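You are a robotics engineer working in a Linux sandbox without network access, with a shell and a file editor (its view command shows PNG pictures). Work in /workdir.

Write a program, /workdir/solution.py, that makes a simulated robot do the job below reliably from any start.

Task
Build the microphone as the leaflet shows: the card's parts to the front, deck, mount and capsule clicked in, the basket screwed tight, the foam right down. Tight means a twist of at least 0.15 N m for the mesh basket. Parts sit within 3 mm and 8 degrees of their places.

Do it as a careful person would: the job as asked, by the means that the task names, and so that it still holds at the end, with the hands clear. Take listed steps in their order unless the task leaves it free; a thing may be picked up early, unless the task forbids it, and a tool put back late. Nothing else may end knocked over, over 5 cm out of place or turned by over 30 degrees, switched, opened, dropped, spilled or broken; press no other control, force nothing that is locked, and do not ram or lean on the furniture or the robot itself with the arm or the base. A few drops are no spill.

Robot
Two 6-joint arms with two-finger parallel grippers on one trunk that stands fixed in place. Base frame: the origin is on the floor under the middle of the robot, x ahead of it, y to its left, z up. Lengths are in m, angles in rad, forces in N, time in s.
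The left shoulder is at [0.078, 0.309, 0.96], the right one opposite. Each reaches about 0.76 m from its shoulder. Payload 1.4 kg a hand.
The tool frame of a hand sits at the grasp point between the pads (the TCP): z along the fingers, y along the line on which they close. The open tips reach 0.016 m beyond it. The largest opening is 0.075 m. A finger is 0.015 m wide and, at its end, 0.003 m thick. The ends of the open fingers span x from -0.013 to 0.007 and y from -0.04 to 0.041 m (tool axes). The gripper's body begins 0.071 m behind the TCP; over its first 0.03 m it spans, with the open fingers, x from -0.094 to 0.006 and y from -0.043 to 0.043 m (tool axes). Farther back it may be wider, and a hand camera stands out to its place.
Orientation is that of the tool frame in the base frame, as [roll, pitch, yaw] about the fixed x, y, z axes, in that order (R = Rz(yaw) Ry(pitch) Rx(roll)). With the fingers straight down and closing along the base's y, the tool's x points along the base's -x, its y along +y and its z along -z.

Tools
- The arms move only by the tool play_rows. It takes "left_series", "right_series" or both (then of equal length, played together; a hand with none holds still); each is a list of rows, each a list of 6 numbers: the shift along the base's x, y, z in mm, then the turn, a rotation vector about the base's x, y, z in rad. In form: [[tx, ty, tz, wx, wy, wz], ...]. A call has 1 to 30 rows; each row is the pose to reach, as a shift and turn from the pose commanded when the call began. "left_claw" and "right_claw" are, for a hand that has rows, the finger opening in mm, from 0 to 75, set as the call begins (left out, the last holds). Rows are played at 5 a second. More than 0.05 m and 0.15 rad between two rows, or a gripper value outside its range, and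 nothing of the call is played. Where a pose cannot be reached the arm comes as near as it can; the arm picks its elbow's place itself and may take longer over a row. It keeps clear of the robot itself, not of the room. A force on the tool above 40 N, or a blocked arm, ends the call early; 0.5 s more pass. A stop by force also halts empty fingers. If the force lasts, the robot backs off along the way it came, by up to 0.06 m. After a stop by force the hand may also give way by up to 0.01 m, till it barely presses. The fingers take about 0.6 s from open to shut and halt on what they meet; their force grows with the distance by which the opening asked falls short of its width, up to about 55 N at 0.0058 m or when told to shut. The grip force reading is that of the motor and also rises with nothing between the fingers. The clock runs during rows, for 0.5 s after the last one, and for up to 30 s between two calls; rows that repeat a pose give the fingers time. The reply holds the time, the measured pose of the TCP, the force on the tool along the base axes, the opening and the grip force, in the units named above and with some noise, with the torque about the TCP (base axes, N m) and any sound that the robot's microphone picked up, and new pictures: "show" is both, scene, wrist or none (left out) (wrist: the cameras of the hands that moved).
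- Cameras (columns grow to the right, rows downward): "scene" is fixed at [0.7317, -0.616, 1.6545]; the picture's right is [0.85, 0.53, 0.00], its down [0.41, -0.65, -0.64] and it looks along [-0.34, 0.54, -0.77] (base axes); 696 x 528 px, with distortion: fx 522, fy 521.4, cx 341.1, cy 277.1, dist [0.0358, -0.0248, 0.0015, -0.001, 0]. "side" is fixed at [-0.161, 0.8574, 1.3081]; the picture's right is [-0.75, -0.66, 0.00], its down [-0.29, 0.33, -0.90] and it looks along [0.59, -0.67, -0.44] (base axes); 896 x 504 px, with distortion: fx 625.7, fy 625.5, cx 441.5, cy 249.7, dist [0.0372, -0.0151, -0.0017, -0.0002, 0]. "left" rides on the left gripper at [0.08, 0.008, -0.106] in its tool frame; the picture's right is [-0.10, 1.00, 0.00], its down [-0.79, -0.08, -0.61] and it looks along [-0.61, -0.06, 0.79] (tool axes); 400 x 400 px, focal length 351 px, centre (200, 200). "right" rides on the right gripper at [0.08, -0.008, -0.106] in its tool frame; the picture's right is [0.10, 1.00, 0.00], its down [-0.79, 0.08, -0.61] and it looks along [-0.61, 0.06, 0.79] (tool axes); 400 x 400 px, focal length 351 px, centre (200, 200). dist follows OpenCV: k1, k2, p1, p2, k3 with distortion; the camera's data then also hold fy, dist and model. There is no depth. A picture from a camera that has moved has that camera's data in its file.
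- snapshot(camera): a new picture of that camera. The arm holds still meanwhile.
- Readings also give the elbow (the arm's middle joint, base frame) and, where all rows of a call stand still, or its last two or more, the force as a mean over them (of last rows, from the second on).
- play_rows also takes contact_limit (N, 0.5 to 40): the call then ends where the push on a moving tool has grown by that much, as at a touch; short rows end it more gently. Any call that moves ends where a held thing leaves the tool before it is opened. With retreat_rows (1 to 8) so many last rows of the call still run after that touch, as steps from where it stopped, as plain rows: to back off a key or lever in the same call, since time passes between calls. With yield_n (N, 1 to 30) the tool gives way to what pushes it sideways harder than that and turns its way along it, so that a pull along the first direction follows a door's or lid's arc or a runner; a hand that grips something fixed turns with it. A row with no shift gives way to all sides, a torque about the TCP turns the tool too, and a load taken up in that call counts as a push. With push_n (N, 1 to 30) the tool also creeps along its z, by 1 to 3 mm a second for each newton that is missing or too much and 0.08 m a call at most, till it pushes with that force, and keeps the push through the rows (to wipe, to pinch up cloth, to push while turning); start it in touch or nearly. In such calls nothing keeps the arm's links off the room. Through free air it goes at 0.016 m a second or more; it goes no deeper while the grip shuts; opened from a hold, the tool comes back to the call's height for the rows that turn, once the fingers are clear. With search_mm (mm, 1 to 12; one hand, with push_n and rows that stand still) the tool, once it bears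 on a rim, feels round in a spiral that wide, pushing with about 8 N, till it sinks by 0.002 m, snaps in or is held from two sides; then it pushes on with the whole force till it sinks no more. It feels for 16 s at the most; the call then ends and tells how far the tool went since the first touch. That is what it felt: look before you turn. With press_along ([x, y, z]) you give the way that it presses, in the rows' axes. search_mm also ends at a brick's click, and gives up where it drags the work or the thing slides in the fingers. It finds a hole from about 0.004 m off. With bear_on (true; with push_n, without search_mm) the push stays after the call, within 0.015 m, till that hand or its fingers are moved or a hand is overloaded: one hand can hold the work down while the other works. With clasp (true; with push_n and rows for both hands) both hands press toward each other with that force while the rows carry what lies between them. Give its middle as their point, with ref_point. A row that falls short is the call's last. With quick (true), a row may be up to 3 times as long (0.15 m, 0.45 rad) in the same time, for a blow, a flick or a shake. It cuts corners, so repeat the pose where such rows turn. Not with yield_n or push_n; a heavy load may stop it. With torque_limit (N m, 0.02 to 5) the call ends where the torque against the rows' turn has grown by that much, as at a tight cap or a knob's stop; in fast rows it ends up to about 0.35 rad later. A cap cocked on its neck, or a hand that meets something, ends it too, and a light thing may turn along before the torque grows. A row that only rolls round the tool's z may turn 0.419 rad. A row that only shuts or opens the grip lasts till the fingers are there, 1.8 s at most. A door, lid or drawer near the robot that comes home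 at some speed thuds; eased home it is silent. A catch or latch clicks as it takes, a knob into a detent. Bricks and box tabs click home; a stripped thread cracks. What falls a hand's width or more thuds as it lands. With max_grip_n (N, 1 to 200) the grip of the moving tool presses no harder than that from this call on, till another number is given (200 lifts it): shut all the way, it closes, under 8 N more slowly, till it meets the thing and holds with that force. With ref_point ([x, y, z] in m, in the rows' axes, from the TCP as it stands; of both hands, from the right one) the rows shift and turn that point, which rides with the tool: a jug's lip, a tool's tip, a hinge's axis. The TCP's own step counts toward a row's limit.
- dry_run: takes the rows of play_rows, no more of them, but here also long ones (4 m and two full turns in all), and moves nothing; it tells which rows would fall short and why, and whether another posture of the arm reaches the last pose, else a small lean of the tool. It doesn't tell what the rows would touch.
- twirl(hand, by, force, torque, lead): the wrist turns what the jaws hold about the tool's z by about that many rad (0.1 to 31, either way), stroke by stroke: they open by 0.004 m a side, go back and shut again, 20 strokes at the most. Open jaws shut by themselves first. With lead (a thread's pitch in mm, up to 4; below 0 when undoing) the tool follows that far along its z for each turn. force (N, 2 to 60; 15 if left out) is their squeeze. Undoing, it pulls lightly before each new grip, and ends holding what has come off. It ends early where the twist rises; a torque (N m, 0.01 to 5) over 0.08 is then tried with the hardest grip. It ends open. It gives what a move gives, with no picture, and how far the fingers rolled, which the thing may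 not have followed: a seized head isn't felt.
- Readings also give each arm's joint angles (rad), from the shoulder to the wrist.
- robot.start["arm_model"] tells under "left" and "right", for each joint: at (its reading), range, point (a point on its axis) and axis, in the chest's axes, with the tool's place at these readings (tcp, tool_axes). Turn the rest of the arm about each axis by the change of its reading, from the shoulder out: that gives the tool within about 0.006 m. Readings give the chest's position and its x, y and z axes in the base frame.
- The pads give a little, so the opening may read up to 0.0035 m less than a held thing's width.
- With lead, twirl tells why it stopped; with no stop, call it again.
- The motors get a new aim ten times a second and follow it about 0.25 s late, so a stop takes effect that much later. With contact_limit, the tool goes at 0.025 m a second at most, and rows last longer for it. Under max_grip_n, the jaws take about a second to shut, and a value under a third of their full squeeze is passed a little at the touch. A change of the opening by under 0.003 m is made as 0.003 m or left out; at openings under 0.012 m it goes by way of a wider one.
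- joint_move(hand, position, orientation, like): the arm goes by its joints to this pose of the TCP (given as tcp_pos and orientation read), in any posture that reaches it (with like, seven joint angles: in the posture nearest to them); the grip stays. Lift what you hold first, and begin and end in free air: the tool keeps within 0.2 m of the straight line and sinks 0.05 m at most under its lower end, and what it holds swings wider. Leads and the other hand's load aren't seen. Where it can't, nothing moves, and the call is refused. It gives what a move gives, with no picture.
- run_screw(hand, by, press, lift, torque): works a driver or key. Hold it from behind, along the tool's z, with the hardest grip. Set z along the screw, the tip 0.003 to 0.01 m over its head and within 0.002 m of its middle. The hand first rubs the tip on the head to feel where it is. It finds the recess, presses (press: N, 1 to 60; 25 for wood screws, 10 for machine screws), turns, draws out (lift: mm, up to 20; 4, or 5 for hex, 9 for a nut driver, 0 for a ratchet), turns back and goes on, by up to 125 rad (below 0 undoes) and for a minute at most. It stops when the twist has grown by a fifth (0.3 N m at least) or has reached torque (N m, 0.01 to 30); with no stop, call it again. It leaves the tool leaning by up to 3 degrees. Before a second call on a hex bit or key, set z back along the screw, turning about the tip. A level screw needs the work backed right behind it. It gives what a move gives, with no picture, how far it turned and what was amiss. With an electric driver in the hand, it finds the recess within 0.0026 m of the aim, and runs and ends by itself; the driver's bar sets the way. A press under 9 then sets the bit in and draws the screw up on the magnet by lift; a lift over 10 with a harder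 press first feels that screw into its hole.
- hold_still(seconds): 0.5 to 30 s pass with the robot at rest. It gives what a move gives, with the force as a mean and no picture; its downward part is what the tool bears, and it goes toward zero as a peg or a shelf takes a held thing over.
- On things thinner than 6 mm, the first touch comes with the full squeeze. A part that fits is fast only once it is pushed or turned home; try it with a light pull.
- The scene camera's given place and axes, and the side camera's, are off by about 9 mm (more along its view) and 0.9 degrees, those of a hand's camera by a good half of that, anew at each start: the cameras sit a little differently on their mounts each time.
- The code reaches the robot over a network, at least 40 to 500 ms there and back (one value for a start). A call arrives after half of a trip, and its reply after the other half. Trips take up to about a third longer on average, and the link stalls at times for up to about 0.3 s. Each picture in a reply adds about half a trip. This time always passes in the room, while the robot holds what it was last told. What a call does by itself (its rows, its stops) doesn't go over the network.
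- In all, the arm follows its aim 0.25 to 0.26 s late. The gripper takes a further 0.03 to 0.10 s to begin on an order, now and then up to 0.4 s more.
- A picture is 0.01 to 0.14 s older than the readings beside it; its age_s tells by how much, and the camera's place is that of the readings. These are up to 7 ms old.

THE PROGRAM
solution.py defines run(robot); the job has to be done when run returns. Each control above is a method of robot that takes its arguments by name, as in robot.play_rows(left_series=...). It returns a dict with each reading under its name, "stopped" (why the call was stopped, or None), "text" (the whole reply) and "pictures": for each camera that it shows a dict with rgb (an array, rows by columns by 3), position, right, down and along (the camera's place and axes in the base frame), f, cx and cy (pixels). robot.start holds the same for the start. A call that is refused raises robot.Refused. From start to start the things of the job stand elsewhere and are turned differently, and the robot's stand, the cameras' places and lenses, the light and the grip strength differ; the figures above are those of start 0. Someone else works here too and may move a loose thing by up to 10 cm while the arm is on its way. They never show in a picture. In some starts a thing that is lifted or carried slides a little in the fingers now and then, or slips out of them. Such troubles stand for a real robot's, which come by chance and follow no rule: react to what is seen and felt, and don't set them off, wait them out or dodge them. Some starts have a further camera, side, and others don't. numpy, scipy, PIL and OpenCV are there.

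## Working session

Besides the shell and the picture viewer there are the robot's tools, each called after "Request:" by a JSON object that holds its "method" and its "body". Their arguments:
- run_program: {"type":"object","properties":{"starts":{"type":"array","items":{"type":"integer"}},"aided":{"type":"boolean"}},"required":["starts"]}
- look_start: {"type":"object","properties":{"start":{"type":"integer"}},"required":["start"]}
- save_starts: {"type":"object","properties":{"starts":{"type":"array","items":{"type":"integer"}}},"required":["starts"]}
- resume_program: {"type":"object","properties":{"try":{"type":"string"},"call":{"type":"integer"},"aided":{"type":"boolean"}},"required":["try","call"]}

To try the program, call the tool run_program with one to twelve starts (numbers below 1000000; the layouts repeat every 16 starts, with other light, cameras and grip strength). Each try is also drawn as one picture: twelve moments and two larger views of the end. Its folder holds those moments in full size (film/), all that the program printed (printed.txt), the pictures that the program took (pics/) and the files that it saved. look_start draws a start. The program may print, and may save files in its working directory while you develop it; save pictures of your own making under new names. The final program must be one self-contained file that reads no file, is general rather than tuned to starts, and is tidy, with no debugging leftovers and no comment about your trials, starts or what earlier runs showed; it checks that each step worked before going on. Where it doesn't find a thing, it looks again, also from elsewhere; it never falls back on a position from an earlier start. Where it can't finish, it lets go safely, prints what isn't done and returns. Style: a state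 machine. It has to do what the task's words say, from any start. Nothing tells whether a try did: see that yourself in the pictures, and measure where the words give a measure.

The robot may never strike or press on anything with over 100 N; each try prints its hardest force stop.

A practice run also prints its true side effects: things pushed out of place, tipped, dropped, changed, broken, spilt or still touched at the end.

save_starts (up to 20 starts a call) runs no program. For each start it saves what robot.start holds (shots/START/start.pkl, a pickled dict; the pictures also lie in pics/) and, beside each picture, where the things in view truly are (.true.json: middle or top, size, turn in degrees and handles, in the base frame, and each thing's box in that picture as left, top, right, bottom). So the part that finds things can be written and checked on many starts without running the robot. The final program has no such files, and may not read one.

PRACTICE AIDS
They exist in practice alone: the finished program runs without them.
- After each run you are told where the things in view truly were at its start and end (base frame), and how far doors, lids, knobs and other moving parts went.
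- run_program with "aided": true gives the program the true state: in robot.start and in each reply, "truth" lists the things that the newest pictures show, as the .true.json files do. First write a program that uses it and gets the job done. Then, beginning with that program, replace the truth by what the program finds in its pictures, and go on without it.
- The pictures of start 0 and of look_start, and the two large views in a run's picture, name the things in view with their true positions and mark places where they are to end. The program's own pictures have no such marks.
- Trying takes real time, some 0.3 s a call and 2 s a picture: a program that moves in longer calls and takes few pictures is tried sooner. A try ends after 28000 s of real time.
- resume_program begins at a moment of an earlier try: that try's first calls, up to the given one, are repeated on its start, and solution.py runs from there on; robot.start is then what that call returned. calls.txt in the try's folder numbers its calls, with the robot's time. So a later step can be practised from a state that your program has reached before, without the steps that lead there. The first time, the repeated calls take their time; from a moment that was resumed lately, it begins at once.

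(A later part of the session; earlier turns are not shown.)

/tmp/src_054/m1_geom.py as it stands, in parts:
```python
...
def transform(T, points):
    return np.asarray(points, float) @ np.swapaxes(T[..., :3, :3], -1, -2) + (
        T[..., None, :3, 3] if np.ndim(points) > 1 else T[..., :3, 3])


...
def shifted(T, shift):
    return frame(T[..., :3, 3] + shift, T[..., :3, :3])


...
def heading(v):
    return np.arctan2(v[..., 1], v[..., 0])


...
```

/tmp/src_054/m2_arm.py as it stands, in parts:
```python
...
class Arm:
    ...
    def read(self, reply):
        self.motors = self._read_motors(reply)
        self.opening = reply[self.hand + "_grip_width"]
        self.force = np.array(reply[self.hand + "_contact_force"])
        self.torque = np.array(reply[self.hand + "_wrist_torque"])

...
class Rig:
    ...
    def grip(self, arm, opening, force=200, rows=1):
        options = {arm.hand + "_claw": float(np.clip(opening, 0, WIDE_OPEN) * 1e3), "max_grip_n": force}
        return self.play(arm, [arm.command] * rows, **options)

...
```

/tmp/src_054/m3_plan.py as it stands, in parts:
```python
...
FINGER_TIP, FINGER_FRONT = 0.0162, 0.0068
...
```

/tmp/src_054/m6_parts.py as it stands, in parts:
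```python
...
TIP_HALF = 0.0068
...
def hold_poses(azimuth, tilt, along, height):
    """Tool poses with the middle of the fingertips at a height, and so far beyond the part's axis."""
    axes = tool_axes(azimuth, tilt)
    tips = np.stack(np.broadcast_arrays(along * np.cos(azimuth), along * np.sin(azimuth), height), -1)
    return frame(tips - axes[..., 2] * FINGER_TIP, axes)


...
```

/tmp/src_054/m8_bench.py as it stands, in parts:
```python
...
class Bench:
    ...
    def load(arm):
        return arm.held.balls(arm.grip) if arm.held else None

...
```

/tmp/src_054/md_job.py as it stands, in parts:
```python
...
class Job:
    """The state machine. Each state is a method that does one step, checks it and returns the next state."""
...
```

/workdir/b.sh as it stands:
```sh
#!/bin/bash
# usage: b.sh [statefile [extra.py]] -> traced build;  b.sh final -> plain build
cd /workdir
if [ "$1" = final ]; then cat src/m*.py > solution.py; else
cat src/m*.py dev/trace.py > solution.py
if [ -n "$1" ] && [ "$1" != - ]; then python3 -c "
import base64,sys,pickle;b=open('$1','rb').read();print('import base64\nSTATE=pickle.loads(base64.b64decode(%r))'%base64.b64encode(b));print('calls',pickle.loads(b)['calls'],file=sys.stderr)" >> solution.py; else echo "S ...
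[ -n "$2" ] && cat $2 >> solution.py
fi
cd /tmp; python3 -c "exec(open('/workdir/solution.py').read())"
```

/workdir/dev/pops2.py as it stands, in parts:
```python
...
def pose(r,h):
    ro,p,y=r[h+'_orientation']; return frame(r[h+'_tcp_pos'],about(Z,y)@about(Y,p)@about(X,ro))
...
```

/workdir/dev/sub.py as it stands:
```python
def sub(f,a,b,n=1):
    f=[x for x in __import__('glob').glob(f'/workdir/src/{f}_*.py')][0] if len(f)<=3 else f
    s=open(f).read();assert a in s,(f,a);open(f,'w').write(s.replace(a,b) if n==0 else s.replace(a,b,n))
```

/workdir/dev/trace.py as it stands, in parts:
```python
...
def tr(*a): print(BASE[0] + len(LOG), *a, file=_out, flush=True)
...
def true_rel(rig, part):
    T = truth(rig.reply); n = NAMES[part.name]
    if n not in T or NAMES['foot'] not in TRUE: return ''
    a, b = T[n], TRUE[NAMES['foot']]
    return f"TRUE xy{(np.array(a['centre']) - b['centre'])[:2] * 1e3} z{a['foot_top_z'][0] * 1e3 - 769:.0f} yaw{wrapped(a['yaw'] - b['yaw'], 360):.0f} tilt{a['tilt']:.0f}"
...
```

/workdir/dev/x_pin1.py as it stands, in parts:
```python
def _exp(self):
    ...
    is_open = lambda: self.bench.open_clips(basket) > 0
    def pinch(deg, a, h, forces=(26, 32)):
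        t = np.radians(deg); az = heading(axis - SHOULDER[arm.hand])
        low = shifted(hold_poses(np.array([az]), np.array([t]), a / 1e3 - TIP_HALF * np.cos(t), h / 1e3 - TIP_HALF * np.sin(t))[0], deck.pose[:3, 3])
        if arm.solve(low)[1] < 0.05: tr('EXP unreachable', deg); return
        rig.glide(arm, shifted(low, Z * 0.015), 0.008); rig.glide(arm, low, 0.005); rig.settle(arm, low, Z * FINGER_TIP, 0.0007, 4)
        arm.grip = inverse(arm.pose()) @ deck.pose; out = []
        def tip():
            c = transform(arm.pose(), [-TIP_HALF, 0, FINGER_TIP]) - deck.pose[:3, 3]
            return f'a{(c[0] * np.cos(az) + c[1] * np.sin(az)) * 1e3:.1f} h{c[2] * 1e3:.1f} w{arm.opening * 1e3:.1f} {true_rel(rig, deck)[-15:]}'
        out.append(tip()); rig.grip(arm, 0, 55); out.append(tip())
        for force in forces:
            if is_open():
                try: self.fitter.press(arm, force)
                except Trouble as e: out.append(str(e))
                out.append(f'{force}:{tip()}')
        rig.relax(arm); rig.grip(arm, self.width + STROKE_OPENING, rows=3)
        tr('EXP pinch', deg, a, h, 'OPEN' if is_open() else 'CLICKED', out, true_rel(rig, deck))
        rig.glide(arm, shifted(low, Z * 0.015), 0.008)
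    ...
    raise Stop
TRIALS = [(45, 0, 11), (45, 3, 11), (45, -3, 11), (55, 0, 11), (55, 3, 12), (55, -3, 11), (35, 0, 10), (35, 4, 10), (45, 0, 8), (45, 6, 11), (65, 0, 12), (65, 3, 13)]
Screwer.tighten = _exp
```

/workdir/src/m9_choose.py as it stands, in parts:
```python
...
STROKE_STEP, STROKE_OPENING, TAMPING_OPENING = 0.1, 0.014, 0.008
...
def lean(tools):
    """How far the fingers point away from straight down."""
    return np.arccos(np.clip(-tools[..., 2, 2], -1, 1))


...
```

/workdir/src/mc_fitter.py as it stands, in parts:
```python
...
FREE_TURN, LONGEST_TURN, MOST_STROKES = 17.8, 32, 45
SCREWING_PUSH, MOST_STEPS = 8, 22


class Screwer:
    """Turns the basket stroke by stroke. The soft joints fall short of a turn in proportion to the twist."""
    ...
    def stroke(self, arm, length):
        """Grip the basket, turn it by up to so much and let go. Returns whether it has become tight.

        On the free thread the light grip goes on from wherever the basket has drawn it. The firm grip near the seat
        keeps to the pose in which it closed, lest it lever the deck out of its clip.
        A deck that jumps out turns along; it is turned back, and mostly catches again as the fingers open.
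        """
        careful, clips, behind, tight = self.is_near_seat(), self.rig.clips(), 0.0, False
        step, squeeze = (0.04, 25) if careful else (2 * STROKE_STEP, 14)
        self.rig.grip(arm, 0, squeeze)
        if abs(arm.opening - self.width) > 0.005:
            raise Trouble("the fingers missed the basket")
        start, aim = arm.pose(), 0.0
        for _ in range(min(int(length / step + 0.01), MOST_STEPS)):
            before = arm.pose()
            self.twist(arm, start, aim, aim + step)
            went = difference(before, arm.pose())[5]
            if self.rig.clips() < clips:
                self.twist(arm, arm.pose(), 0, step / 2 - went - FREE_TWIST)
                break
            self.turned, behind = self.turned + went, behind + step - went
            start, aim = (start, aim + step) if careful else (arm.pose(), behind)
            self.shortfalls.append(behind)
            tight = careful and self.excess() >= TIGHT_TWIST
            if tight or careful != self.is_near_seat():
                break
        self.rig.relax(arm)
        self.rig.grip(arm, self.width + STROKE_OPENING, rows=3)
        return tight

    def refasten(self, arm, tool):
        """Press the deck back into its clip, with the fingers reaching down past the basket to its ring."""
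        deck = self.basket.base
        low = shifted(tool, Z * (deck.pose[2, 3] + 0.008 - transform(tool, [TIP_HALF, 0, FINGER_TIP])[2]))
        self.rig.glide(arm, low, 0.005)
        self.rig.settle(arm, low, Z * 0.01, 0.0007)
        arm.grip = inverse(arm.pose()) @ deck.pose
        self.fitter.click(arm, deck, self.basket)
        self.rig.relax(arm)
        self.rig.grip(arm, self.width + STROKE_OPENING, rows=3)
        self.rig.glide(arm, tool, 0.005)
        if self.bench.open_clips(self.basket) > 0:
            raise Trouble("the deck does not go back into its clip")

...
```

```bash
cd /workdir; grep -n "gripped" -B22 -A14 runs/042_start3/solution.py | tail -45 | cut -c1-260; for r in 031 032 033 034 035; do grep ">>" runs/${r}_*/trace.txt | cut -c1-130 | tail -14; echo; done
```

```text
1163-
1164-    def __init__(self, name, shape, hull, holds, turns, rests, base=None, seat=0, mouths=(0,), engaged=0, squeeze=25,
1165-                 click=0, weight=0, nests=(), leans=(), mark=None):
1166-        self.name, self.shape, self.hull, self.turns, self.rests = name, shape, hull, np.array(turns), rests
1167-        self.holds = Holds(*map(np.array, zip(*holds)))
1168-        self.base, self.seat, self.mouths, self.engaged = base, seat / 1e3, np.array(mouths) / 1e3, engaged / 1e3
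1169-        self.squeeze, self.click, self.weight, self.nests, self.leans, self.mark = squeeze, click, weight, nests, leans, mark
1170-        self.skin = np.vstack([block.skin() for block in hull])
1171-        self.round = len(turns) > 2
1172-        self.pose = None
1173-
1174-    def home(self):
1175-        return self.base.pose @ frame(Z * self.seat)
--
2845-    finally:
2846-        pickle.dump(EX, open('ex.pkl', 'wb'))
2847-        if DRAW[0]: pickle.dump(dict(start=robot.start, log=LOG, base=BASE[0]), open('log.pkl', 'wb'))
2848-import base64
2849-STATE=pickle.loads(base64.b64decode(b'gASV85kAAAAAAAB9lCiMBWNhbGxzlE25AYwFc3RhdGWUjAd0aWdodGVulIwEdGludJR9lCiMBGxlZnSUjBZudW1weS5fY29yZS5tdWx0aWFycmF5lIwMX3JlY29uc3RydWN0lJOUjAVudW1weZSMB25kYXJyYXmUk5RLAIWUQwFilIeUUpQoSwFLA4WUaAqMBWR0eXBllJOUjAJmOJSJiIeUU
2850-def show(job, tag):
2851-    T = truth(job.rig.reply); f = TRUE['microphone foot']; s = ''
2852-    for k in ('body tube', 'capsule deck', 'capsule mount', 'mesh basket'):
2853-        if k in T: s += f" {k[-4:]}{np.round((np.array(T[k]['centre']) - f['centre'])[:2] * 1e3).astype(int)}z{T[k]['foot_top_z'][0] * 1e3 - 769:.0f}y{T[k]['yaw'] - f['yaw']:.0f}t{T[k]['tilt']}"
2854-    tr('>>', tag, s, 'clips', job.rig.clips())
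2855-
2856-def _exp(self):
2857-    rig=self.rig;arm=rig.arms['right'];f=self.fitter;basket=self.part;BASE[0]=664;DRAW[0]=False
2858-    for a in rig.arms.values(): a.read(self.robot.start)
2859-    rig.synchronise(arm); rig.sounds['pop']+=rig.clips()-3
2860-    axis=basket.pose[:3,3]; deck=self.bench.parts[3]
2861-    show(self,'start')
2862-    az=heading(axis-SHOULDER['right']);tilt=np.radians(25)
2863-    hold=hold_poses(np.array([az]),np.array([tilt]),np.array([0.004*np.tan(tilt-.3)]),np.array([0.008+TIP_HALF*np.sin(tilt)]))[0]
2864-    tool=shifted(hold,deck.home()[:3,3])
2865-    tr('>>',arm.pose()[:3,3],tool[:3,3],np.degrees(lean(arm.pose())),arm.solve(tool)[1])
2866-    rig.glide(arm,shifted(tool,Z*.015));rig.glide(arm,tool,.004);rig.settle(arm,tool,Z*.01,.0007)
2867:    rig.grip(arm,0,55);show(self,f'gripped {arm.opening}')
2868-    arm.held=deck;arm.grip=inverse(arm.pose())@deck.home()
2869-    f.twist(arm,axis,0,-.1,4);rig.relax(arm);show(self,'turned back')
2870-    for F in (15,21,26,32):
2871-        f.press(arm,F);show(self,f'press {F}')
2872-        if rig.clips()>3: break
2873-    rig.relax(arm);rig.grip(arm,.059,rows=3);show(self,'open')
2874-    raise Stop()
2875-Job.tighten=_exp
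391 >> taken  tube[0 0]z48y177t0 deck[0 0]z123y-6t0 ount[0 0]z133y-4t0 sket[0 0]z142y58t0 clips 2
392 >> up 0.0002  tube[0 0]z48y177t0 deck[0 0]z123y-6t0 ount[0 0]z134y-5t0 sket[0 0]z142y58t0 clips 2
393 >> down -0.0001  tube[0 0]z48y177t0 deck[0 0]z123y-6t1 ount[0 0]z133y-5t1 sket[0 0]z142y58t1 clips 2
395 >> press 6  tube[0 0]z48y177t0 deck[0 0]z123y-6t1 ount[0 0]z133y-5t1 sket[0 0]z142y58t1 clips 2
397 >> press 24  tube[0 0]z48y177t0 deck[0 0]z123y-6t1 ount[0 0]z133y-5t1 sket[0 0]z142y58t1 clips 2
399 >> open  tube[0 0]z48y177t0 deck[0 0]z123y-6t0 ount[0 0]z133y-5t0 sket[0 0]z142y58t0 clips 2
400 >> shut  tube[0 0]z48y177t0 deck[0 0]z123y-6t0 ount[0 0]z133y-5t0 sket[0 0]z142y58t0 clips 2
401 >> up 0.0037  tube[0 0]z48y177t0 deck[-1  0]z127y-7t0 ount[0 0]z137y-5t0 sket[0 0]z146y58t0 clips 2
402 >> down 0.0001  tube[0 0]z48y177t0 deck[0 0]z123y-6t0 ount[0 0]z133y-5t0 sket[0 0]z142y58t0 clips 2
404 >> press 6  tube[0 0]z48y177t0 deck[0 0]z123y-6t0 ount[0 0]z133y-5t0 sket[0 0]z142y58t0 clips 2
406 >> press 24  tube[0 0]z48y177t0 deck[0 0]z123y-6t0 ount[0 0]z133y-5t0 sket[0 0]z142y58t0 clips 2
408 >> open  tube[0 0]z48y177t0 deck[0 0]z123y-7t0 ount[0 0]z133y-5t0 sket[0 0]z142y58t0 clips 2
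409 >> shut  tube[0 0]z48y177t0 deck[0 0]z123y-7t0 ount[0 0]z133y-5t0 sket[0 0]z142y58t0 clips 2

404 >> open  tube[0 0]z48y177t0 deck[0 0]z122y-6t0 sket[0 0]z141y58t0 clips 2
405 >> shut  tube[0 0]z48y177t0 deck[0 0]z122y-6t0 sket[0 0]z141y58t0 clips 2
406 >> up 0.0043  tube[0 0]z48y177t0 deck[0 0]z126y-6t0 sket[0 0]z145y58t0 clips 2
407 >> down 0.0012  tube[0 0]z48y177t0 deck[1 0]z123y-6t0 sket[1 0]z142y58t0 clips 2
409 >> press 28  tube[0 0]z48y177t0 deck[0 0]z122y-6t0 sket[0 0]z141y58t0 clips 2
411 >> press 32  tube[0 0]z48y177t0 deck[0 0]z122y-6t0 sket[0 0]z141y58t0 clips 2
413 >> open  tube[0 0]z48y177t0 deck[0 0]z122y-6t0 sket[0 0]z141y58t0 clips 2
414 >> shut  tube[0 0]z48y177t0 deck[0 0]z122y-6t0 sket[0 0]z141y58t0 clips 2
415 >> up 0.0041  tube[0 0]z48y177t0 deck[0 0]z126y-6t0 sket[0 0]z145y58t0 clips 2
416 >> down 0.0011  tube[0 0]z48y177t0 deck[1 0]z123y-6t0 sket[1 0]z142y58t0 clips 2
418 >> press 28  tube[0 0]z48y177t0 deck[0 0]z122y-6t0 sket[0 0]z141y58t0 clips 2
420 >> press 32  tube[0 0]z48y177t0 deck[0 0]z122y-6t0 sket[0 0]z141y58t0 clips 2
422 >> open  tube[0 0]z48y177t0 deck[0 0]z122y-6t0 sket[0 0]z141y58t0 clips 2
423 >> shut  tube[0 0]z48y177t0 deck[0 0]z122y-6t0 sket[0 0]z141y58t0 clips 2

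403 >> press 18 [-0.3  0.4  0.3]  tube[0 0]z48y177t0 deck[1 0]z122y-6t0 sket[1 0]z141y59t0 clips 2
404 >> press 22 [-0.2  0.5  0. ]  tube[0 0]z48y177t0 deck[1 0]z122y-6t0 sket[1 0]z141y59t0 clips 2
405 >> press 26 [-0.   0.4  0. ]  tube[0 0]z48y177t0 deck[1 0]z122y-6t0 sket[1 0]z141y59t0 clips 2
406 >> press 30 [0.  0.4 0.1]  tube[0 0]z48y177t0 deck[1 0]z122y-6t0 sket[1 0]z141y59t0 clips 2
407 >> press 34 [0.1 0.3 0. ]  tube[-1  0]z48y177t0 deck[0 0]z122y-6t0 sket[0 0]z141y59t0 clips 2
409 >> off  tube[-1  0]z48y177t0 deck[0 0]z122y-6t0 sket[0 0]z141y59t0 clips 2
421 >> taken  tube[-1  0]z48y177t0 deck[0 0]z122y-6t0 sket[0 0]z141y59t0 clips 2
422 >> pull 1 0.0001  tube[-1  0]z48y177t0 deck[0 0]z122y-6t0 sket[0 0]z141y59t0 clips 2
423 >> pull 2 0.0001  tube[-1  0]z48y177t0 deck[0 0]z122y-6t0 sket[0 0]z141y59t0 clips 2
424 >> pull 3 0.0001  tube[-1  0]z48y177t0 deck[0 0]z122y-6t0 sket[0 0]z141y59t0 clips 2
425 >> pull 4 0.0002  tube[-1  0]z48y177t0 deck[0 0]z122y-6t0 sket[0 0]z141y59t0 clips 2
426 >> pull 6 0.0003  tube[-1  0]z48y177t0 deck[1 0]z122y-6t0 sket[1 0]z141y59t0 clips 2
427 >> pull 8 0.0048  tube[0 0]z48y177t1 deck[3 1]z127y-6t2 sket[4 2]z146y59t2 clips 2
429 >> open  tube[0 0]z48y177t0 deck[-1  0]z123y-1t0 sket[-1  0]z142y63t0 clips 2

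459 >> lean 24.34118741334289 right
464 >> on  tube[-1  0]z48y180t0 deck[0 0]z123y0t0 sket[0 0]z142y64t0 clips 2
465 >> press 6 [-0.  -0.1  0.6]  tube[-1  0]z48y180t0 deck[0 0]z123y0t0 sket[0 0]z142y64t0 clips 2
466 >> press 22 [0.2 0.  0.5]  tube[-1  0]z48y180t0 deck[0 0]z123y0t0 sket[0 0]z142y64t0 clips 2
467 >> press 25 [-0.1 -0.2 -0.6]  tube[-1  0]z48y179t0 deck[0 0]z122y0t0 sket[0 0]z141y64t0 clips 2
468 >> press 28 [-0.  -0.3 -0.7]  tube[-1  0]z48y179t0 deck[0 0]z122y0t0 sket[0 0]z141y64t0 clips 2
469 >> press 31 [-0.   0.1 -0.6]  tube[-1  0]z48y179t0 deck[0 0]z122y0t0 sket[0 0]z141y64t0 clips 2
471 >> off  tube[-1  0]z48y179t0 deck[0 0]z122y0t0 sket[0 0]z141y64t0 clips 2

476 >> taken  tube[-1  0]z48y180t0 deck[0 0]z122y0t0 sket[-1  0]z141y64t0 clips 2
477 >> pull 0 0.0001  tube[-1  0]z48y180t0 deck[-1  0]z122y0t0 sket[-1  0]z141y64t0 clips 2
478 >> pull 1 0.0000  tube[-1  0]z48y180t0 deck[-2  0]z122y0t0 sket[-1  0]z141y64t0 clips 2
479 >> pull 2 0.0001  tube[-1  0]z48y180t0 deck[-2  0]z122y0t0 sket[-2  0]z141y64t0 clips 2
480 >> pull 3 0.0004  tube[-1  0]z48y180t0 deck[-3 -1]z122y0t0 sket[-2 -1]z141y64t0 clips 2
481 >> pull 4 0.0026  tube[-1  0]z48y180t0 deck[-1  0]z124y0t1 sket[-1  0]z144y64t1 clips 2
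482 >> pull 6 0.0036  tube[-1  0]z48y180t0 deck[-1  0]z125y0t1 sket[-1  0]z144y64t1 clips 2
484 >> open  tube[-1  0]z48y180t0 deck[0 0]z123y0t0 sket[0 0]z142y64t0 clips 2
486 >> up 0.0095  tube[-1  0]z48y180t0 deck[0 0]z129y1t1 sket[0 0]z148y65t1 clips 2
487 >> down 0.0034  tube[-1  0]z48y179t0 deck[0 0]z123y1t1 sket[1 1]z142y66t1 clips 2
489 >> press 6  tube[-1  0]z48y179t0 deck[0 0]z123y1t1 sket[1 1]z142y66t1 clips 2
491 >> press 24  tube[-1  0]z48y179t0 deck[0 0]z123y1t1 sket[1 1]z142y66t1 clips 2
493 >> press 28  tube[0 0]z48y179t0 deck[0 1]z122y1t0 sket[0 1]z141y66t0 clips 2
495 >> open  tube[0 0]z48y179t0 deck[0 0]z122y1t0 sket[0 0]z141y66t0 clips 2
```

```bash
cd /workdir; python3 - <<'E'
s=open('dev/x_pin1.py').read()
s=s.replace("a / 1e3 - TIP_HALF * np.cos(t), h / 1e3 - TIP_HALF * np.sin(t))","a / 1e3, h / 1e3 + TIP_HALF * np.sin(t))")
s=s.replace("c = transform(arm.pose(), [-TIP_HALF, 0, FINGER_TIP])","c = transform(arm.pose(), [TIP_HALF, 0, FINGER_TIP])")
s=s.replace("forces=(26, 32)","forces=(26, 32), squeeze=55").replace("rig.grip(arm, 0, 55)","rig.grip(arm, 0, squeeze)")
s=s[:s.index('TRIALS = ')]+'''TRIALS = [(25, .5, 10), (25, .5, 8), (25, .5, 12), (25, -5, 8), (25, -5, 10), (30, -4, 9), (25, 5, 9), (25, .5, 10), (25, .5, 8), (25, -8, 8), (20, -5, 10), (25, .5, 10, (30, 36)), (25, .5, 8), (25, -5, 9)]
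Screwer.tighten = _exp
'''
s=s.replace("{true_rel(rig, deck)[-15:]}","{true_rel(rig, deck)[-15:].replace('yaw','y').replace('tilt','t')}").replace("out.append(str(e))","out.append('BLOCKED')")
open('dev/x_pin2.py','w').write(s)
E
./b.sh runs/051_start83/c0531_tighten.state dev/x_pin2.py
```

```text
calls 531
```

Request:
{"method": "resume_program", "body": {"try": "051_start83", "call": 531, "aided": true}}

```text
start 83: the program ran to its end; ended at 2205 s after 271 calls; force stops 0; side effects: none; picture: runs/060_start83/film.png
truly, at the start (base frame, m): microphone foot middle [0.376, -0.025, 0.833], turned 149.0 degrees; circuit card middle [0.348, 0.095, 0.802], turned -89.0 degrees; body tube middle [0.491, -0.006, 0.809], turned 98.0 degrees; foam hood middle [0.383, -0.31, 0.801], turned -147.0 degrees; capsule deck middle [0.437, 0.187, 0.78], turned -89.0 degrees; capsule mount middle [0.337, 0.198, 0.774], turned 3.0 degrees; microphone capsule middle [0.33, -0.177, 0.774], turned 137.0 degrees; mesh basket middle [0.451, -0.168, 0.804], turned -89.0 degrees; microphone kit board middle [0.402, -0.034, 0.779], turned -89.0 degrees; cassette deck rewind button middle [0.595, 0.085, 0.826], slid to -0.0 (shut 0.0, open 0.002); cassette deck power switch middle [0.609, 0.16, 0.835], turned to 0.0 degrees (shut 0.0, open 50.0); cassette deck play button middle [0.595, 0.045, 0.826], slid to -0.0 (shut 0.0, open 0.002); cassette deck input knob middle [0.61, -0.145, 0.831], turned to 162.0 degrees (shut 0.0, open 270.0); cassette deck dub button middle [0.595, -0.075, 0.826], slid to -0.0 (shut 0.0, open 0.002); cassette deck forward button middle [0.595, 0.005, 0.826], slid to -0.0 (shut 0.0, open 0.002); disc writer write button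 middle [0.58, -0.287, 0.802], slid to -0.0 (shut 0.0, open 0.002)
truly, at the end (base frame, m): microphone foot middle [0.364, -0.007, 0.833], turned -90.0 degrees; body tube middle [0.363, -0.007, 0.857], turned 124.0 degrees; foam hood middle [0.383, -0.31, 0.801], turned -147.0 degrees; capsule deck middle [0.364, -0.007, 0.902], turned -95.0 degrees; mesh basket middle [0.364, -0.007, 0.945], turned 143.0 degrees; microphone kit board middle [0.402, -0.034, 0.779], turned -89.0 degrees; cassette deck forward button middle [0.595, 0.005, 0.826], slid to -0.0 (shut 0.0, open 0.002); cassette deck stop button middle [0.595, -0.035, 0.826], slid to -0.0 (shut 0.0, open 0.002); cassette deck play button middle [0.595, 0.045, 0.826], slid to -0.0 (shut 0.0, open 0.002); cassette deck dub button middle [0.595, -0.075, 0.826], slid to -0.0 (shut 0.0, open 0.002); cassette deck rewind button middle [0.595, 0.085, 0.826], slid to -0.0 (shut 0.0, open 0.002); microphone leaflet middle [0.429, 0.55, 0.893], turned -89.0 degrees; cassette deck input knob middle [0.61, -0.145, 0.831], turned to 162.0 degrees (shut 0.0, open 270.0); battery drawer middle [0.482, -0.025, 0.638], slid to 0.0 (shut 0.0, open 0.336); cassette deck power switch middle [0.609, 0.16, 0.835], turned to 0.0 degrees (shut 0.0, open 50.0); cassette deck middle [0.665, 0.005, 0.794], turned -90.0 degrees
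truly, parts that move: cassette deck rewind button slides from 0 (shut) to 2 (open) mm: -0 at the start, -0 to -0 on the way, -0 at the end; cassette deck power switch turns from 0 (shut) to 50 (open) degrees: 0 at the start, 0 to 0 on the way, 0 at the end; cassette deck play button slides from 0 (shut) to 2 (open) mm: -0 at the start, -0 to -0 on the way, -0 at the end; cassette deck input knob turns from 0 (shut) to 270 (open) degrees: 162 at the start, 162 to 162 on the way, 162 at the end; cassette deck dub button slides from 0 (shut) to 2 (open) mm: -0 at the start, -0 to -0 on the way, -0 at the end; cassette deck forward button slides from 0 (shut) to 2 (open) mm: -0 at the start, -0 to -0 on the way, -0 at the end; disc writer write button slides from 0 (shut) to 2 (open) mm: -0 at the start, -0 to -0 on the way, -0 at the end; cassette deck stop button slides from 0 (shut) to 2 (open) mm: -0 at the start, -0 to -0 on the way, -0 at the end
```

```bash
cd /workdir; grep -E "EXP|STUCK|stroke|TROUBLE|Error" runs/060_start83/trace.txt | cut -c1-300; tail -5 runs/060_start83/printed.txt
```

```text
531 EXP lean 25.000000000000004 25 right
552     stroke 2.4 False 3 3 3 2 2 -0 2 -4 5 2 -1 1 deck0
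562 EXP pop try 0 True TRUE xy[1. 0.] z123 yaw0 tilt0 TRUE xy[1. 0.] z142 yaw-100 tilt0
571 EXP pinch 25 0.5 10 CLICKED ['a-5.7 h10.6 w58.6 z123 y0 t0', 'a-5.8 h10.4 w44.9 z123 y0 t0', '26:a-5.9 h9.3 w44.9 122 y-1 t0'] TRUE xy[0. 0.] z122 yaw-1 tilt0
583 EXP pop try 0 True TRUE xy[0. 0.] z123 yaw-1 tilt0 TRUE xy[0. 0.] z142 yaw-102 tilt0
591 EXP pinch 25 0.5 8 OPEN ['a-6.2 h8.4 w58.6 123 y-1 t0', 'a-5.6 h9.1 w45.2 123 y-3 t2', '26:a-5.7 h8.9 w45.2 123 y-2 t2', '32:a-5.6 h8.8 w45.2 123 y-2 t2'] TRUE xy[1. 0.] z123 yaw-2 tilt0
599 EXP pinch 25 0.5 12 CLICKED ['a-5.0 h11.8 w59.2 123 y-2 t0', 'a-5.1 h11.8 w44.9 123 y-2 t0', '26:a-5.1 h10.7 w44.9 122 y-3 t0'] TRUE xy[0. 0.] z122 yaw-2 tilt0
611 EXP pop try 0 True TRUE xy[0. 0.] z123 yaw-2 tilt0 TRUE xy[0. 0.] z142 yaw-106 tilt0
618 EXP pinch 25 -5 8 CLICKED ['a-10.9 h8.7 w59.2 123 y-2 t0', 'a-11.0 h8.7 w44.9 123 y-2 t0', '26:a-11.3 h7.8 w44.9 122 y-2 t0'] TRUE xy[0. 0.] z122 yaw-2 tilt0
631 EXP pop try 1 True TRUE xy[0. 0.] z123 yaw-2 tilt0 TRUE xy[0. 0.] z142 yaw-111 tilt0
639 EXP pinch 25 -5 10 CLICKED ['a-11.5 h9.9 w58.9 123 y-2 t0', 'a-11.4 h10.0 w44.4 123 y-2 t0', '26:a-11.5 h9.1 w44.4 122 y-2 t0'] TRUE xy[0. 0.] z122 yaw-2 tilt0
650 EXP pop try 0 True TRUE xy[1. 0.] z123 yaw-2 tilt0 TRUE xy[1. 0.] z142 yaw-113 tilt0
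660 EXP pinch 30 -4 9 CLICKED ['a-9.7 h9.5 w58.6 123 y-2 t0', 'a-9.7 h9.5 w44.4 123 y-2 t0', '26:a-9.8 h9.5 w44.4 123 y-2 t0', '32:a-10.0 h8.3 w44.4 122 y-2 t0'] TRUE xy[0. 0.] z122 yaw-3 tilt0
672 EXP pop try 0 True TRUE xy[0. 0.] z123 yaw-3 tilt0 TRUE xy[0. 0.] z142 yaw-116 tilt0
685 EXP pinch 25 5 9 OPEN ['a-1.2 h10.3 w58.6 123 y-2 t0', 'a-0.9 h10.9 w44.7 123 y-5 t3', '26:a-0.8 h10.8 w44.7 122 y-6 t3', '32:a-0.7 h10.6 w44.7 122 y-6 t2'] TRUE xy[0. 0.] z122 yaw-5 tilt3
697 EXP pinch 25 0.5 10 CLICKED ['a-5.4 h10.1 w58.6 123 y-5 t0', 'a-5.4 h10.1 w44.4 123 y-5 t0', '26:a-5.3 h9.2 w44.4 122 y-5 t0'] TRUE xy[0. 0.] z122 yaw-5 tilt0
709 EXP pop try 0 True TRUE xy[0. 0.] z123 yaw-3 tilt0 TRUE xy[0. 0.] z142 yaw-120 tilt0
722 EXP pinch 25 0.5 8 OPEN ['a-6.0 h8.2 w59.4 123 y-4 t0', 'a-5.7 h8.9 w44.7 123 y-5 t2', '26:a-5.6 h8.9 w44.7 123 y-5 t2', '32:a-5.5 h8.7 w44.7 123 y-5 t2'] TRUE xy[0. 0.] z123 yaw-5 tilt0
731 EXP pinch 25 -8 8 CLICKED ['a-14.7 h8.6 w58.9 123 y-5 t0', 'a-14.8 h8.5 w44.4 123 y-5 t0', '26:a-14.9 h7.4 w44.4 122 y-5 t0'] TRUE xy[0. 0.] z122 yaw-5 tilt0
743 EXP pop try 0 True TRUE xy[0. 0.] z123 yaw-7 tilt0 TRUE xy[0. 0.] z142 yaw-126 tilt0
753 EXP pinch 20 -5 10 CLICKED ['a-11.0 h10.6 w58.6 123 y-7 t0', 'a-11.1 h10.4 w44.7 123 y-7 t0', '26:a-11.4 h9.5 w44.7 122 y-7 t0'] TRUE xy[0. 0.] z122 yaw-7 tilt0
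763 EXP pop try 0 True TRUE xy[0. 0.] z123 yaw-5 tilt0 TRUE xy[0. 0.] z142 yaw-126 tilt0
770 EXP pinch 25 0.5 10 CLICKED ['a-6.2 h9.9 w58.6 123 y-5 t0', 'a-6.2 h9.9 w44.7 123 y-5 t0', '30:a-6.3 h8.8 w44.7 122 y-5 t0'] TRUE xy[0. 0.] z122 yaw-5 tilt0
780 EXP pop try 0 True TRUE xy[0. 0.] z123 yaw-4 tilt0 TRUE xy[0. 0.] z142 yaw-127 tilt0
788 EXP pinch 25 0.5 8 OPEN ['a-6.0 h8.1 w58.6 123 y-4 t0', 'a-5.7 h8.8 w45.2 123 y-6 t2', '26:a-5.6 h8.4 w45.2 123 y-6 t2', '32:a-5.6 h8.4 w45.2 123 y-6 t2'] TRUE xy[0. 0.] z122 yaw-5 tilt3
800 EXP pinch 25 -5 9 CLICKED ['a-11.8 h8.1 w59.2 123 y-5 t0', 'a-11.8 h8.1 w44.7 123 y-5 t0', '26:a-12.0 h7.4 w44.7 122 y-5 t0'] TRUE xy[0. 0.] z122 yaw-5 tilt0
```

```bash
cd /workdir; grep -E "HEARD" runs/060_start83/trace.txt | tr '\n' ' '; echo; sed -n '556,563p;577,584p' runs/060_start83/calls.txt | cut -c1-200; ls runs/060_start83 | head -20; cat dev/x_pop.py | cut -c1-220
```

```text
558 HEARD pop 569 HEARD snap 578 HEARD pop 597 HEARD snap 607 HEARD pop 616 HEARD snap 627 HEARD pop 637 HEARD snap 645 HEARD pop 658 HEARD snap 668 HEARD pop 695 HEARD snap 705 HEARD pop 729 HEARD snap 739 HEARD pop 751 HEARD snap 758 HEARD pop 768 HEARD snap 776 HEARD pop 798 HEARD snap 
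556 1647.2 s play_rows
557 1649.0 s play_rows
558 1651.4 s play_rows
559 1653.2 s play_rows
560 1655.5 s play_rows
561 1657.3 s play_rows
562 1659.1 s play_rows
563 1663.0 s play_rows
577 1694.5 s play_rows
578 1696.9 s play_rows
579 1698.6 s play_rows
580 1699.8 s joint_move
581 1702.1 s play_rows
582 1703.9 s play_rows
583 1705.6 s play_rows
584 1709.6 s play_rows
c0531_tighten.state
calls.txt
ex.pkl
ex0534.jpg
film
film.png
log.pkl
pics
printed.txt
solution.py
trace.txt

DRAW[0] = False
def _exp(self):
    basket, rig = self.basket, self.rig
    arm, holds = Chooser(self.bench, basket).screwing_stroke(); middle = len(holds) // 2
    self.hands.get_ready(arm, self.width + LOOKING_OPENING)
    self.hands.reach(arm, backed_off(shifted(holds[middle], basket.pose[:3, 3]), STANDOFF))
    self.fitter.measure(basket, arm)
    tools = shifted(holds, basket.pose[:3, 3]); rig.glide(arm, tools[middle])
    for _ in range(3):
        self.swing(arm, tools, 0); rig.settle(arm, tools[0], tolerance=0.0007, tries=3); self.stroke(arm, (len(tools) - 1) * STROKE_STEP)
    self.swing(arm, tools, middle)
    y = unit(tools[middle][:3, 1] * [1, 1, 0]); x = np.cross(y, Z); O = np.zeros(3)
    kinds = dict(pull=(np.r_[Z, O], 3), mx=(np.r_[O, x], .1), mx_=(np.r_[O, -x], .1), my=(np.r_[O, y], .1), my_=(np.r_[O, -y], .1), fx=(np.r_[x, O], 2), fx_=(np.r_[-x, O], 2), fy=(np.r_[y, O], 1.5), fy_=(np.r_[-y, O], 1.
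    for push in (4, 16):
        for name, (w, unit_) in kinds.items():
            if name == 'pull' and push > 4: continue
            rig.settle(arm, tools[middle], tolerance=0.0007, tries=3)
            rig.grip(arm, 0, 25); q = arm.joints(); T0 = arm.pose(); c = rig.clips(); out = []
            for level in range(0, 9):
                wrench = pushing(push * (name != 'pull'), basket.pose[:3, 3] - T0[:3, 3]) + w * unit_ * level
                cmd = arm.motors_for(q) + jacobian(q).T @ wrench / STIFFNESS
                rig.play(arm, [(cmd + arm.command) / 2, cmd, cmd])
                d = difference(arm.pose(), T0); out.append(f'{(d @ w) * 1e3:.0f}')
                if rig.clips() < c or abs(d @ w) > (0.012 if norm(w[:3]) else 0.09): break
            tr('EXP', 'push', push, name, 'level', round(level * unit_, 2), 'POP' if rig.clips() < c else 'held', ' '.join(out), 'F', arm.force, 'T', arm.torque * 10)
            rig.relax(arm); rig.grip(arm, self.width + STROKE_OPENING, rows=3)
            if self.bench.open_clips(basket) > 0:
                try: self.refasten(arm, tools[middle])
                except Trouble:
                    rig.photograph(arm); tr('STUCK', true_rel(rig, basket.base)); raise Stop
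            if abs(d @ w) > 0.005 and norm(w[:3]):
                self.hands.withdraw(arm, STANDOFF); self.fitter.measure(basket, arm); tools = shifted(holds, basket.pose[:3, 3]); rig.glide(arm, tools[middle])
    raise Stop
Screwer.tighten = _exp
```

```bash
cd /workdir; python3 - <<'E'
import pickle,numpy as np
np.set_printoptions(precision=1,suppress=True,linewidth=200)
d=pickle.load(open('/workdir/runs/060_start83/log.pkl','rb'))
for n in (558,578,607,627,645,668,705):
  for k in range(n-2,n+1):
    l=d['log'][k-d['base']-1];r=l['reply'];a=l['args'];h='right'
    rows=np.array(a.get(h+'_series',[[0]*6]))*[1,1,1,1e3,1e3,1e3]
    print(k,l['name'],len(rows),a.get(h+'_claw',''),a.get('max_grip_n',''),rows[0],rows[-2:][0],rows[-1],r[h+'_grip_width'],r[h+'_gripper_force'],r.get('heard') or '')
  print()
E
```

```text
556 play_rows 16   [  2.5  -0.3  -4.6 -13.3  18.   20.2] [   6.5   -3.7   -9.2  -89.7  -55.8 1218.7] [   4.2   -4.2   -5.  -102.   -69.7 1202.2] 0.0589 0.0 
557 play_rows 1 0.0 35 [0. 0. 0. 0. 0. 0.] [0. 0. 0. 0. 0. 0.] [0. 0. 0. 0. 0. 0.] 0.0447 33.5 
558 play_rows 7   [ -3.5 -10.1 -13.9 -26.8  27.3 -39.6] [ -4.9  -9.6 -14.8 -53.    3.6 -60.2] [ -4.8 -10.6 -24.3 -63.8  37.9 -45.4] 0.0447 33.6 pop

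576 play_rows 4   [ -0.3   0.2 -10.5 -17.9  18.8   0.9] [ -0.3   0.2 -10.5 -17.9  18.8   0.9] [-0.2  0.3  0.  -0.5 -0.6  0.9] 0.0589 0.0 
577 play_rows 1 0.0 35 [0. 0. 0. 0. 0. 0.] [0. 0. 0. 0. 0. 0.] [0. 0. 0. 0. 0. 0.] 0.0447 33.6 
578 play_rows 7   [ -3.7 -10.1 -14.5 -26.6  29.  -40.2] [ -5.3  -9.4 -15.4 -55.7   2.2 -59.5] [ -5.  -10.3 -23.7 -62.3  37.7 -47.1] 0.0447 33.8 pop

605 play_rows 4   [ -2.9  -7.4 -17.9 -37.5  50.6 -35. ] [ -2.9  -7.4 -17.9 -37.5  50.6 -35. ] [-0.5 -0.2 -1.7 -4.1  7.7 -8.9] 0.0589 0.0 
606 play_rows 1 0.0 35 [0. 0. 0. 0. 0. 0.] [0. 0. 0. 0. 0. 0.] [0. 0. 0. 0. 0. 0.] 0.0444 32.7 
607 play_rows 7   [ -3.2 -10.6 -15.1 -26.   25.5 -39. ] [ -5.3  -9.5 -16.  -54.2  -0.2 -57.1] [ -5.  -11.  -23.9 -63.6  35.9 -46.2] 0.0444 32.3 pop

625 play_rows 1 0.0 35 [0. 0. 0. 0. 0. 0.] [0. 0. 0. 0. 0. 0.] [0. 0. 0. 0. 0. 0.] 0.0441 33.3 
626 play_rows 7   [ -3.8 -10.6 -13.5 -27.2  30.4 -40.7] [ -5.5  -9.9 -14.4 -56.5   3.6 -59.7] [ -5.  -10.8 -23.2 -62.7  38.4 -47.2] 0.0441 32.9 
627 play_rows 7   [ -0.6  -1.2   7.9  39.7  -9.6 -39.3] [ -2.2  -0.5   6.9  10.2 -36.8 -57.8] [ -1.7  -1.4  -1.8   3.7  -1.9 -45.9] 0.0441 33.0 pop

643 play_rows 4   [  3.6  -2.5   0.1 -14.7 -28.3  16.5] [  3.6  -2.5   0.1 -14.7 -28.3  16.5] [-0.  -0.1  0.6 -0.  -4.   1.9] 0.0594 0.1 
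644 play_rows 1 0.0 35 [0. 0. 0. 0. 0. 0.] [0. 0. 0. 0. 0. 0.] [0. 0. 0. 0. 0. 0.] 0.0435 32.6 
645 play_rows 7   [ -3.9 -10.1 -15.4 -30.2  29.2 -37.7] [ -6.   -8.9 -16.2 -57.5   4.2 -55.6] [ -5.2 -10.2 -23.7 -64.7  36.8 -44.2] 0.0435 33.0 pop

666 play_rows 4   [ -0.8  -0.4  -0.7  -3.6   9.6 -19.1] [ -0.8  -0.4  -0.7  -3.6   9.6 -19.1] [ 0.  -0.1 -0.6 -1.4  0.8 -0.6] 0.0594 0.0 
667 play_rows 1 0.0 35 [0. 0. 0. 0. 0. 0.] [0. 0. 0. 0. 0. 0.] [0. 0. 0. 0. 0. 0.] 0.0438 33.6 
668 play_rows 7   [ -3.9 -10.8 -15.6 -31.8  31.9 -40.2] [ -5.9  -9.8 -16.5 -57.1   9.  -59.1] [ -5.  -10.2 -23.8 -62.8  37.5 -43.3] 0.0438 33.3 pop

703 play_rows 4   [ -0.6  -0.5   0.   -1.6   8.3 -17.6] [ -0.6  -0.5   0.   -1.6   8.3 -17.6] [ 0.1 -0.2  0.1  0.2  0.7 -1.6] 0.0586 0.0 
704 play_rows 1 0.0 35 [0. 0. 0. 0. 0. 0.] [0. 0. 0. 0. 0. 0.] [0. 0. 0. 0. 0. 0.] 0.0444 34.0 
705 play_rows 7   [ -4.6 -11.  -16.5 -31.9  34.1 -38.1] [ -6.4 -10.1 -17.3 -56.8  11.4 -57.2] [ -5.1 -10.  -23.8 -62.3  37.8 -42.6] 0.0444 33.4 pop
```

```bash
cd /workdir; python3 - <<'E'
exec(open('dev/sub.py').read())
sub('mc','''        """Press the deck back into its clip, with the fingers reaching down past the basket to its ring."""
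        deck = self.basket.base
        low = shifted(tool, Z * (deck.pose[2, 3] + 0.008 - transform(tool, [TIP_HALF, 0, FINGER_TIP])[2]))
''','''        """Press the deck back into its clip by its ring, with the fingertips, so that the palm stays off the basket."""
        deck, tilt = self.basket.base, np.clip(lean(tool), 0.38, 0.48)
        low = shifted(hold_poses(heading(tool[:2, 2]), tilt, -0.004, 0.01 + TIP_HALF * np.sin(tilt)), deck.pose[:3, 3])
''')
sub('mc','''        step, squeeze = (0.04, 25) if careful else (2 * STROKE_STEP, 14)
''','''        step, squeeze = (0.04, FIRM_SQUEEZE) if careful else (2 * STROKE_STEP, LIGHT_SQUEEZE)
''')
sub('mc','''SCREWING_PUSH, MOST_STEPS = 8, 22
''','''SCREWING_PUSH, LIGHT_SQUEEZE, FIRM_SQUEEZE, MOST_STEPS = 8, 14, 22, 22
''')
E
cat > dev/x_pin3.py <<'E'

_stroke0 = Screwer.stroke; _N = [0]
def _stroke(self, arm, length):
    global FREE_TURN, FIRM_SQUEEZE
    _N[0] += 1
    FREE_TURN = 0 if _N[0] > 3 else 17.8
    FIRM_SQUEEZE = (22, 26, 31)[_N[0] % 3] if self.turned < 17.3 else 22
    tr('EXP squeeze', FIRM_SQUEEZE)
    return _stroke0(self, arm, length)
Screwer.stroke = _stroke
def _np(self): raise Stop
Job.next_part = _np
E
./b.sh runs/051_start83/c0531_tighten.state dev/x_pin3.py
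python3 - <<'E'
import pickle,glob,numpy as np
for f in sorted(glob.glob('/workdir/runs/05[12]*/log.pkl')):
    d=pickle.load(open(f,'rb'));o={}
    for l in d['log']:
        a=l['args']
        for h in ('left','right'):
            if a.get(h+'_claw')==0 and a.get('max_grip_n') in (14,25) and .043<l['reply'][h+'_grip_width']<.047: o.setdefault(a['max_grip_n'],[]).append(l['reply'][h+'_gripper_force'])
    print(f.split('/')[3],{k:round(float(np.median(v)),1) for k,v in o.items()})
E
```

```text
051_start72 {25: 22.1, 14: 15.6}
051_start78 {25: 21.1, 14: 14.7}
051_start80 {25: 21.5, 14: 14.4}
051_start81 {25: 23.6, 14: 13.4}
051_start82 {25: 21.2, 14: 14.4}
051_start83 {25: 21.8, 14: 15.7}
052_start87 {25: 21.6, 14: 15.3}
052_start89 {25: 22.7, 14: 15.6}
052_start92 {25: 21.6, 14: 14.9}
052_start93 {25: 20.9, 14: 14.2}
052_start95 {25: 20.6, 14: 15.1}
052_start97 {25: 22.4, 14: 13.3}calls 531
```

Request:
{"method": "resume_program", "body": {"try": "051_start83", "call": 531, "aided": true}}

```text
start 83: the program ran to its end; ended at 2600 s after 447 calls; force stops 0; side effects: none; picture: runs/061_start83/film.png
truly, at the start (base frame, m): microphone foot middle [0.376, -0.025, 0.833], turned 149.0 degrees; circuit card middle [0.348, 0.095, 0.802], turned -89.0 degrees; body tube middle [0.491, -0.006, 0.809], turned 98.0 degrees; foam hood middle [0.383, -0.31, 0.801], turned -147.0 degrees; capsule deck middle [0.437, 0.187, 0.78], turned -89.0 degrees; capsule mount middle [0.337, 0.198, 0.774], turned 3.0 degrees; microphone capsule middle [0.33, -0.177, 0.774], turned 137.0 degrees; mesh basket middle [0.451, -0.168, 0.804], turned -89.0 degrees; microphone kit board middle [0.402, -0.034, 0.779], turned -89.0 degrees; cassette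 deck rewind button middle [0.595, 0.085, 0.826], slid to -0.0 (shut 0.0, open 0.002); cassette deck power switch middle [0.609, 0.16, 0.835], turned to 0.0 degrees (shut 0.0, open 50.0); cassette deck play button middle [0.595, 0.045, 0.826], slid to -0.0 (shut 0.0, open 0.002); cassette deck input knob middle [0.61, -0.145, 0.831], turned to 162.0 degrees (shut 0.0, open 270.0); cassette deck dub button middle [0.595, -0.075, 0.826], slid to -0.0 (shut 0.0, open 0.002); cassette deck forward button middle [0.595, 0.005, 0.826], slid to -0.0 (shut 0.0, open 0.002); disc writer write button middle [0.58, -0.287, 0.802], slid to -0.0 (shut 0.0, open 0.002)
truly, at the end (base frame, m): microphone foot middle [0.362, -0.008, 0.833], turned -94.0 degrees; body tube middle [0.362, -0.008, 0.857], turned 122.0 degrees; foam hood middle [0.382, -0.311, 0.801], turned -147.0 degrees; capsule deck middle [0.362, -0.008, 0.902], turned -95.0 degrees; mesh basket middle [0.362, -0.008, 0.942], turned -59.0 degrees; microphone kit board middle [0.402, -0.034, 0.779], turned -89.0 degrees; microphone leaflet middle [0.429, 0.55, 0.893], turned -89.0 degrees; cassette deck forward button middle [0.595, 0.005, 0.826], slid to -0.0 (shut 0.0, open 0.002); cassette deck stop button middle [0.595, -0.035, 0.826], slid to -0.0 (shut 0.0, open 0.002); cassette deck play button middle [0.595, 0.045, 0.826], slid to -0.0 (shut 0.0, open 0.002); cassette deck dub button middle [0.595, -0.075, 0.826], slid to -0.0 (shut 0.0, open 0.002); cassette deck rewind button middle [0.595, 0.085, 0.826], slid to -0.0 (shut 0.0, open 0.002); cassette deck input knob middle [0.61, -0.145, 0.831], turned to 162.0 degrees (shut 0.0, open 270.0); cassette deck power switch middle [0.609, 0.16, 0.835], turned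 to 0.0 degrees (shut 0.0, open 50.0); battery drawer middle [0.482, -0.025, 0.638], slid to 0.0 (shut 0.0, open 0.336); cassette deck middle [0.665, 0.005, 0.794], turned -90.0 degrees
truly, parts that move: cassette deck rewind button slides from 0 (shut) to 2 (open) mm: -0 at the start, -0 to -0 on the way, -0 at the end; cassette deck power switch turns from 0 (shut) to 50 (open) degrees: 0 at the start, 0 to 0 on the way, 0 at the end; cassette deck play button slides from 0 (shut) to 2 (open) mm: -0 at the start, -0 to -0 on the way, -0 at the end; cassette deck input knob turns from 0 (shut) to 270 (open) degrees: 162 at the start, 162 to 162 on the way, 162 at the end; cassette deck dub button slides from 0 (shut) to 2 (open) mm: -0 at the start, -0 to -0 on the way, -0 at the end; cassette deck forward button slides from 0 (shut) to 2 (open) mm: -0 at the start, -0 to -0 on the way, -0 at the end; disc writer write button slides from 0 (shut) to 2 (open) mm: -0 at the start, -0 to -0 on the way, -0 at the end; cassette deck stop button slides from 0 (shut) to 2 (open) mm: -0 at the start, -0 to -0 on the way, -0 at the end
```

```bash
cd /workdir; grep -E "EXP|STUCK|stroke|TROUBLE|Error|HEARD|press" runs/061_start83/trace.txt | cut -c1-150; tail -5 runs/061_start83/printed.txt; cat dev/twist.py
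```

```text
539 EXP squeeze 26
554     stroke 2.4 False 3 5 8 2 2 -1 7 4 4 2 1 3 deck0
557 EXP squeeze 31
572     stroke 4.8 False 6 1 0 -3 -0 -1 2 -2 -3 0 5 -3 deck0
574 EXP squeeze 22
589     stroke 7.2 False 3 -1 0 -0 -5 -2 -1 -1 -1 1 4 -1 deck0
593 EXP squeeze 26
618     stroke 8.1 False -0 0 -2 1 -1 -3 4 2 4 -3 2 2 3 1 4 -0 3 3 3 2 4 -1 deck0
620 EXP squeeze 31
622 HEARD pop
625 HEARD snap
625     stroke 8.1 False  deck0
627 EXP squeeze 22
652     stroke 9.0 False -1 -0 3 -4 -2 3 -2 -2 -1 2 -2 4 1 -1 -2 3 -0 -2 1 1 -1 -0 deck-1
654 EXP squeeze 26
679     stroke 9.8 False 1 4 6 2 0 8 -1 0 0 -1 2 3 -1 3 1 6 2 0 6 1 3 5 deck-1
681 EXP squeeze 31
706     stroke 10.7 False 1 2 -2 -4 -3 2 0 3 -2 6 -1 0 2 -0 -1 1 -3 0 -3 5 -1 4 deck-1
708 EXP squeeze 22
733     stroke 11.6 False 2 3 -1 0 1 2 -3 1 3 0 5 1 -2 -1 0 0 -1 -0 0 2 1 0 deck0
735 EXP squeeze 26
760     stroke 12.5 False 1 6 8 1 3 3 5 3 2 2 0 3 3 2 3 -1 -2 5 3 2 1 0 deck0
762 EXP squeeze 31
787     stroke 13.3 False 1 3 -4 4 4 -1 5 -2 0 -0 2 -2 4 4 -3 -1 4 -0 4 1 7 6 deck-1
789 EXP squeeze 22
814     stroke 14.2 False -1 4 0 -0 2 3 -1 3 -3 -4 7 3 3 -0 0 2 -3 -0 -1 3 3 -1 deck-1
816 EXP squeeze 26
841     stroke 15.1 False -1 4 5 -1 4 -0 6 5 -1 0 1 1 1 -1 2 0 1 2 2 5 1 0 deck-1
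843 EXP squeeze 31
868     stroke 16.0 False -3 5 1 0 1 -5 -3 1 2 -4 1 -3 0 3 0 -0 5 4 -1 4 4 -1 deck0
870 EXP squeeze 22
895     stroke 16.9 False 0 0 2 2 -2 2 4 5 3 -2 5 -1 1 3 4 4 3 -1 -1 6 6 6 deck0
897 EXP squeeze 26
922     stroke 17.7 False 0 7 3 3 2 1 0 3 0 -1 1 3 0 -1 -1 -0 -1 0 1 -0 1 5 deck0
924 EXP squeeze 22
949     stroke 18.6 False 2 2 1 4 1 3 2 1 1 -1 2 1 -3 2 -2 2 -1 -2 -1 2 6 2 deck-1
951 EXP squeeze 22
972     stroke 19.3 True 7 2 8 7 14 17 16 19 21 20 11 9 12 21 24 27 24 32 deck-1
"""usage: twist.py RUNPREFIX: upright torque read in the last steps of the final stroke, and the basket's true turn"""
import pickle,sys,glob,re,numpy as np
for f in sorted(glob.glob(f'/workdir/runs/{sys.argv[1]}*/trace.txt')):
    m=re.findall(r'(\d+)\s+stroke \S+ True',open(f).read())
    if not m: continue
    d=pickle.load(open(f.replace('trace.txt','log.pkl'),'rb'));n=int(m[-1])-d['base'];out=[]
    for l in d['log'][n-16:n]:
        h='left' if 'left_series' in l['args'] else 'right';r=l['reply']
        if h+'_series' in l['args'] and h+'_claw' not in l['args'] and r[h+'_gripper_force']>5: out.append(r[h+'_wrist_torque'][2])
    print(f.split('/')[-2],out)
print([t for t in r['truth'] if 'basket' in t['name']] if r.get('truth') else '')
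```

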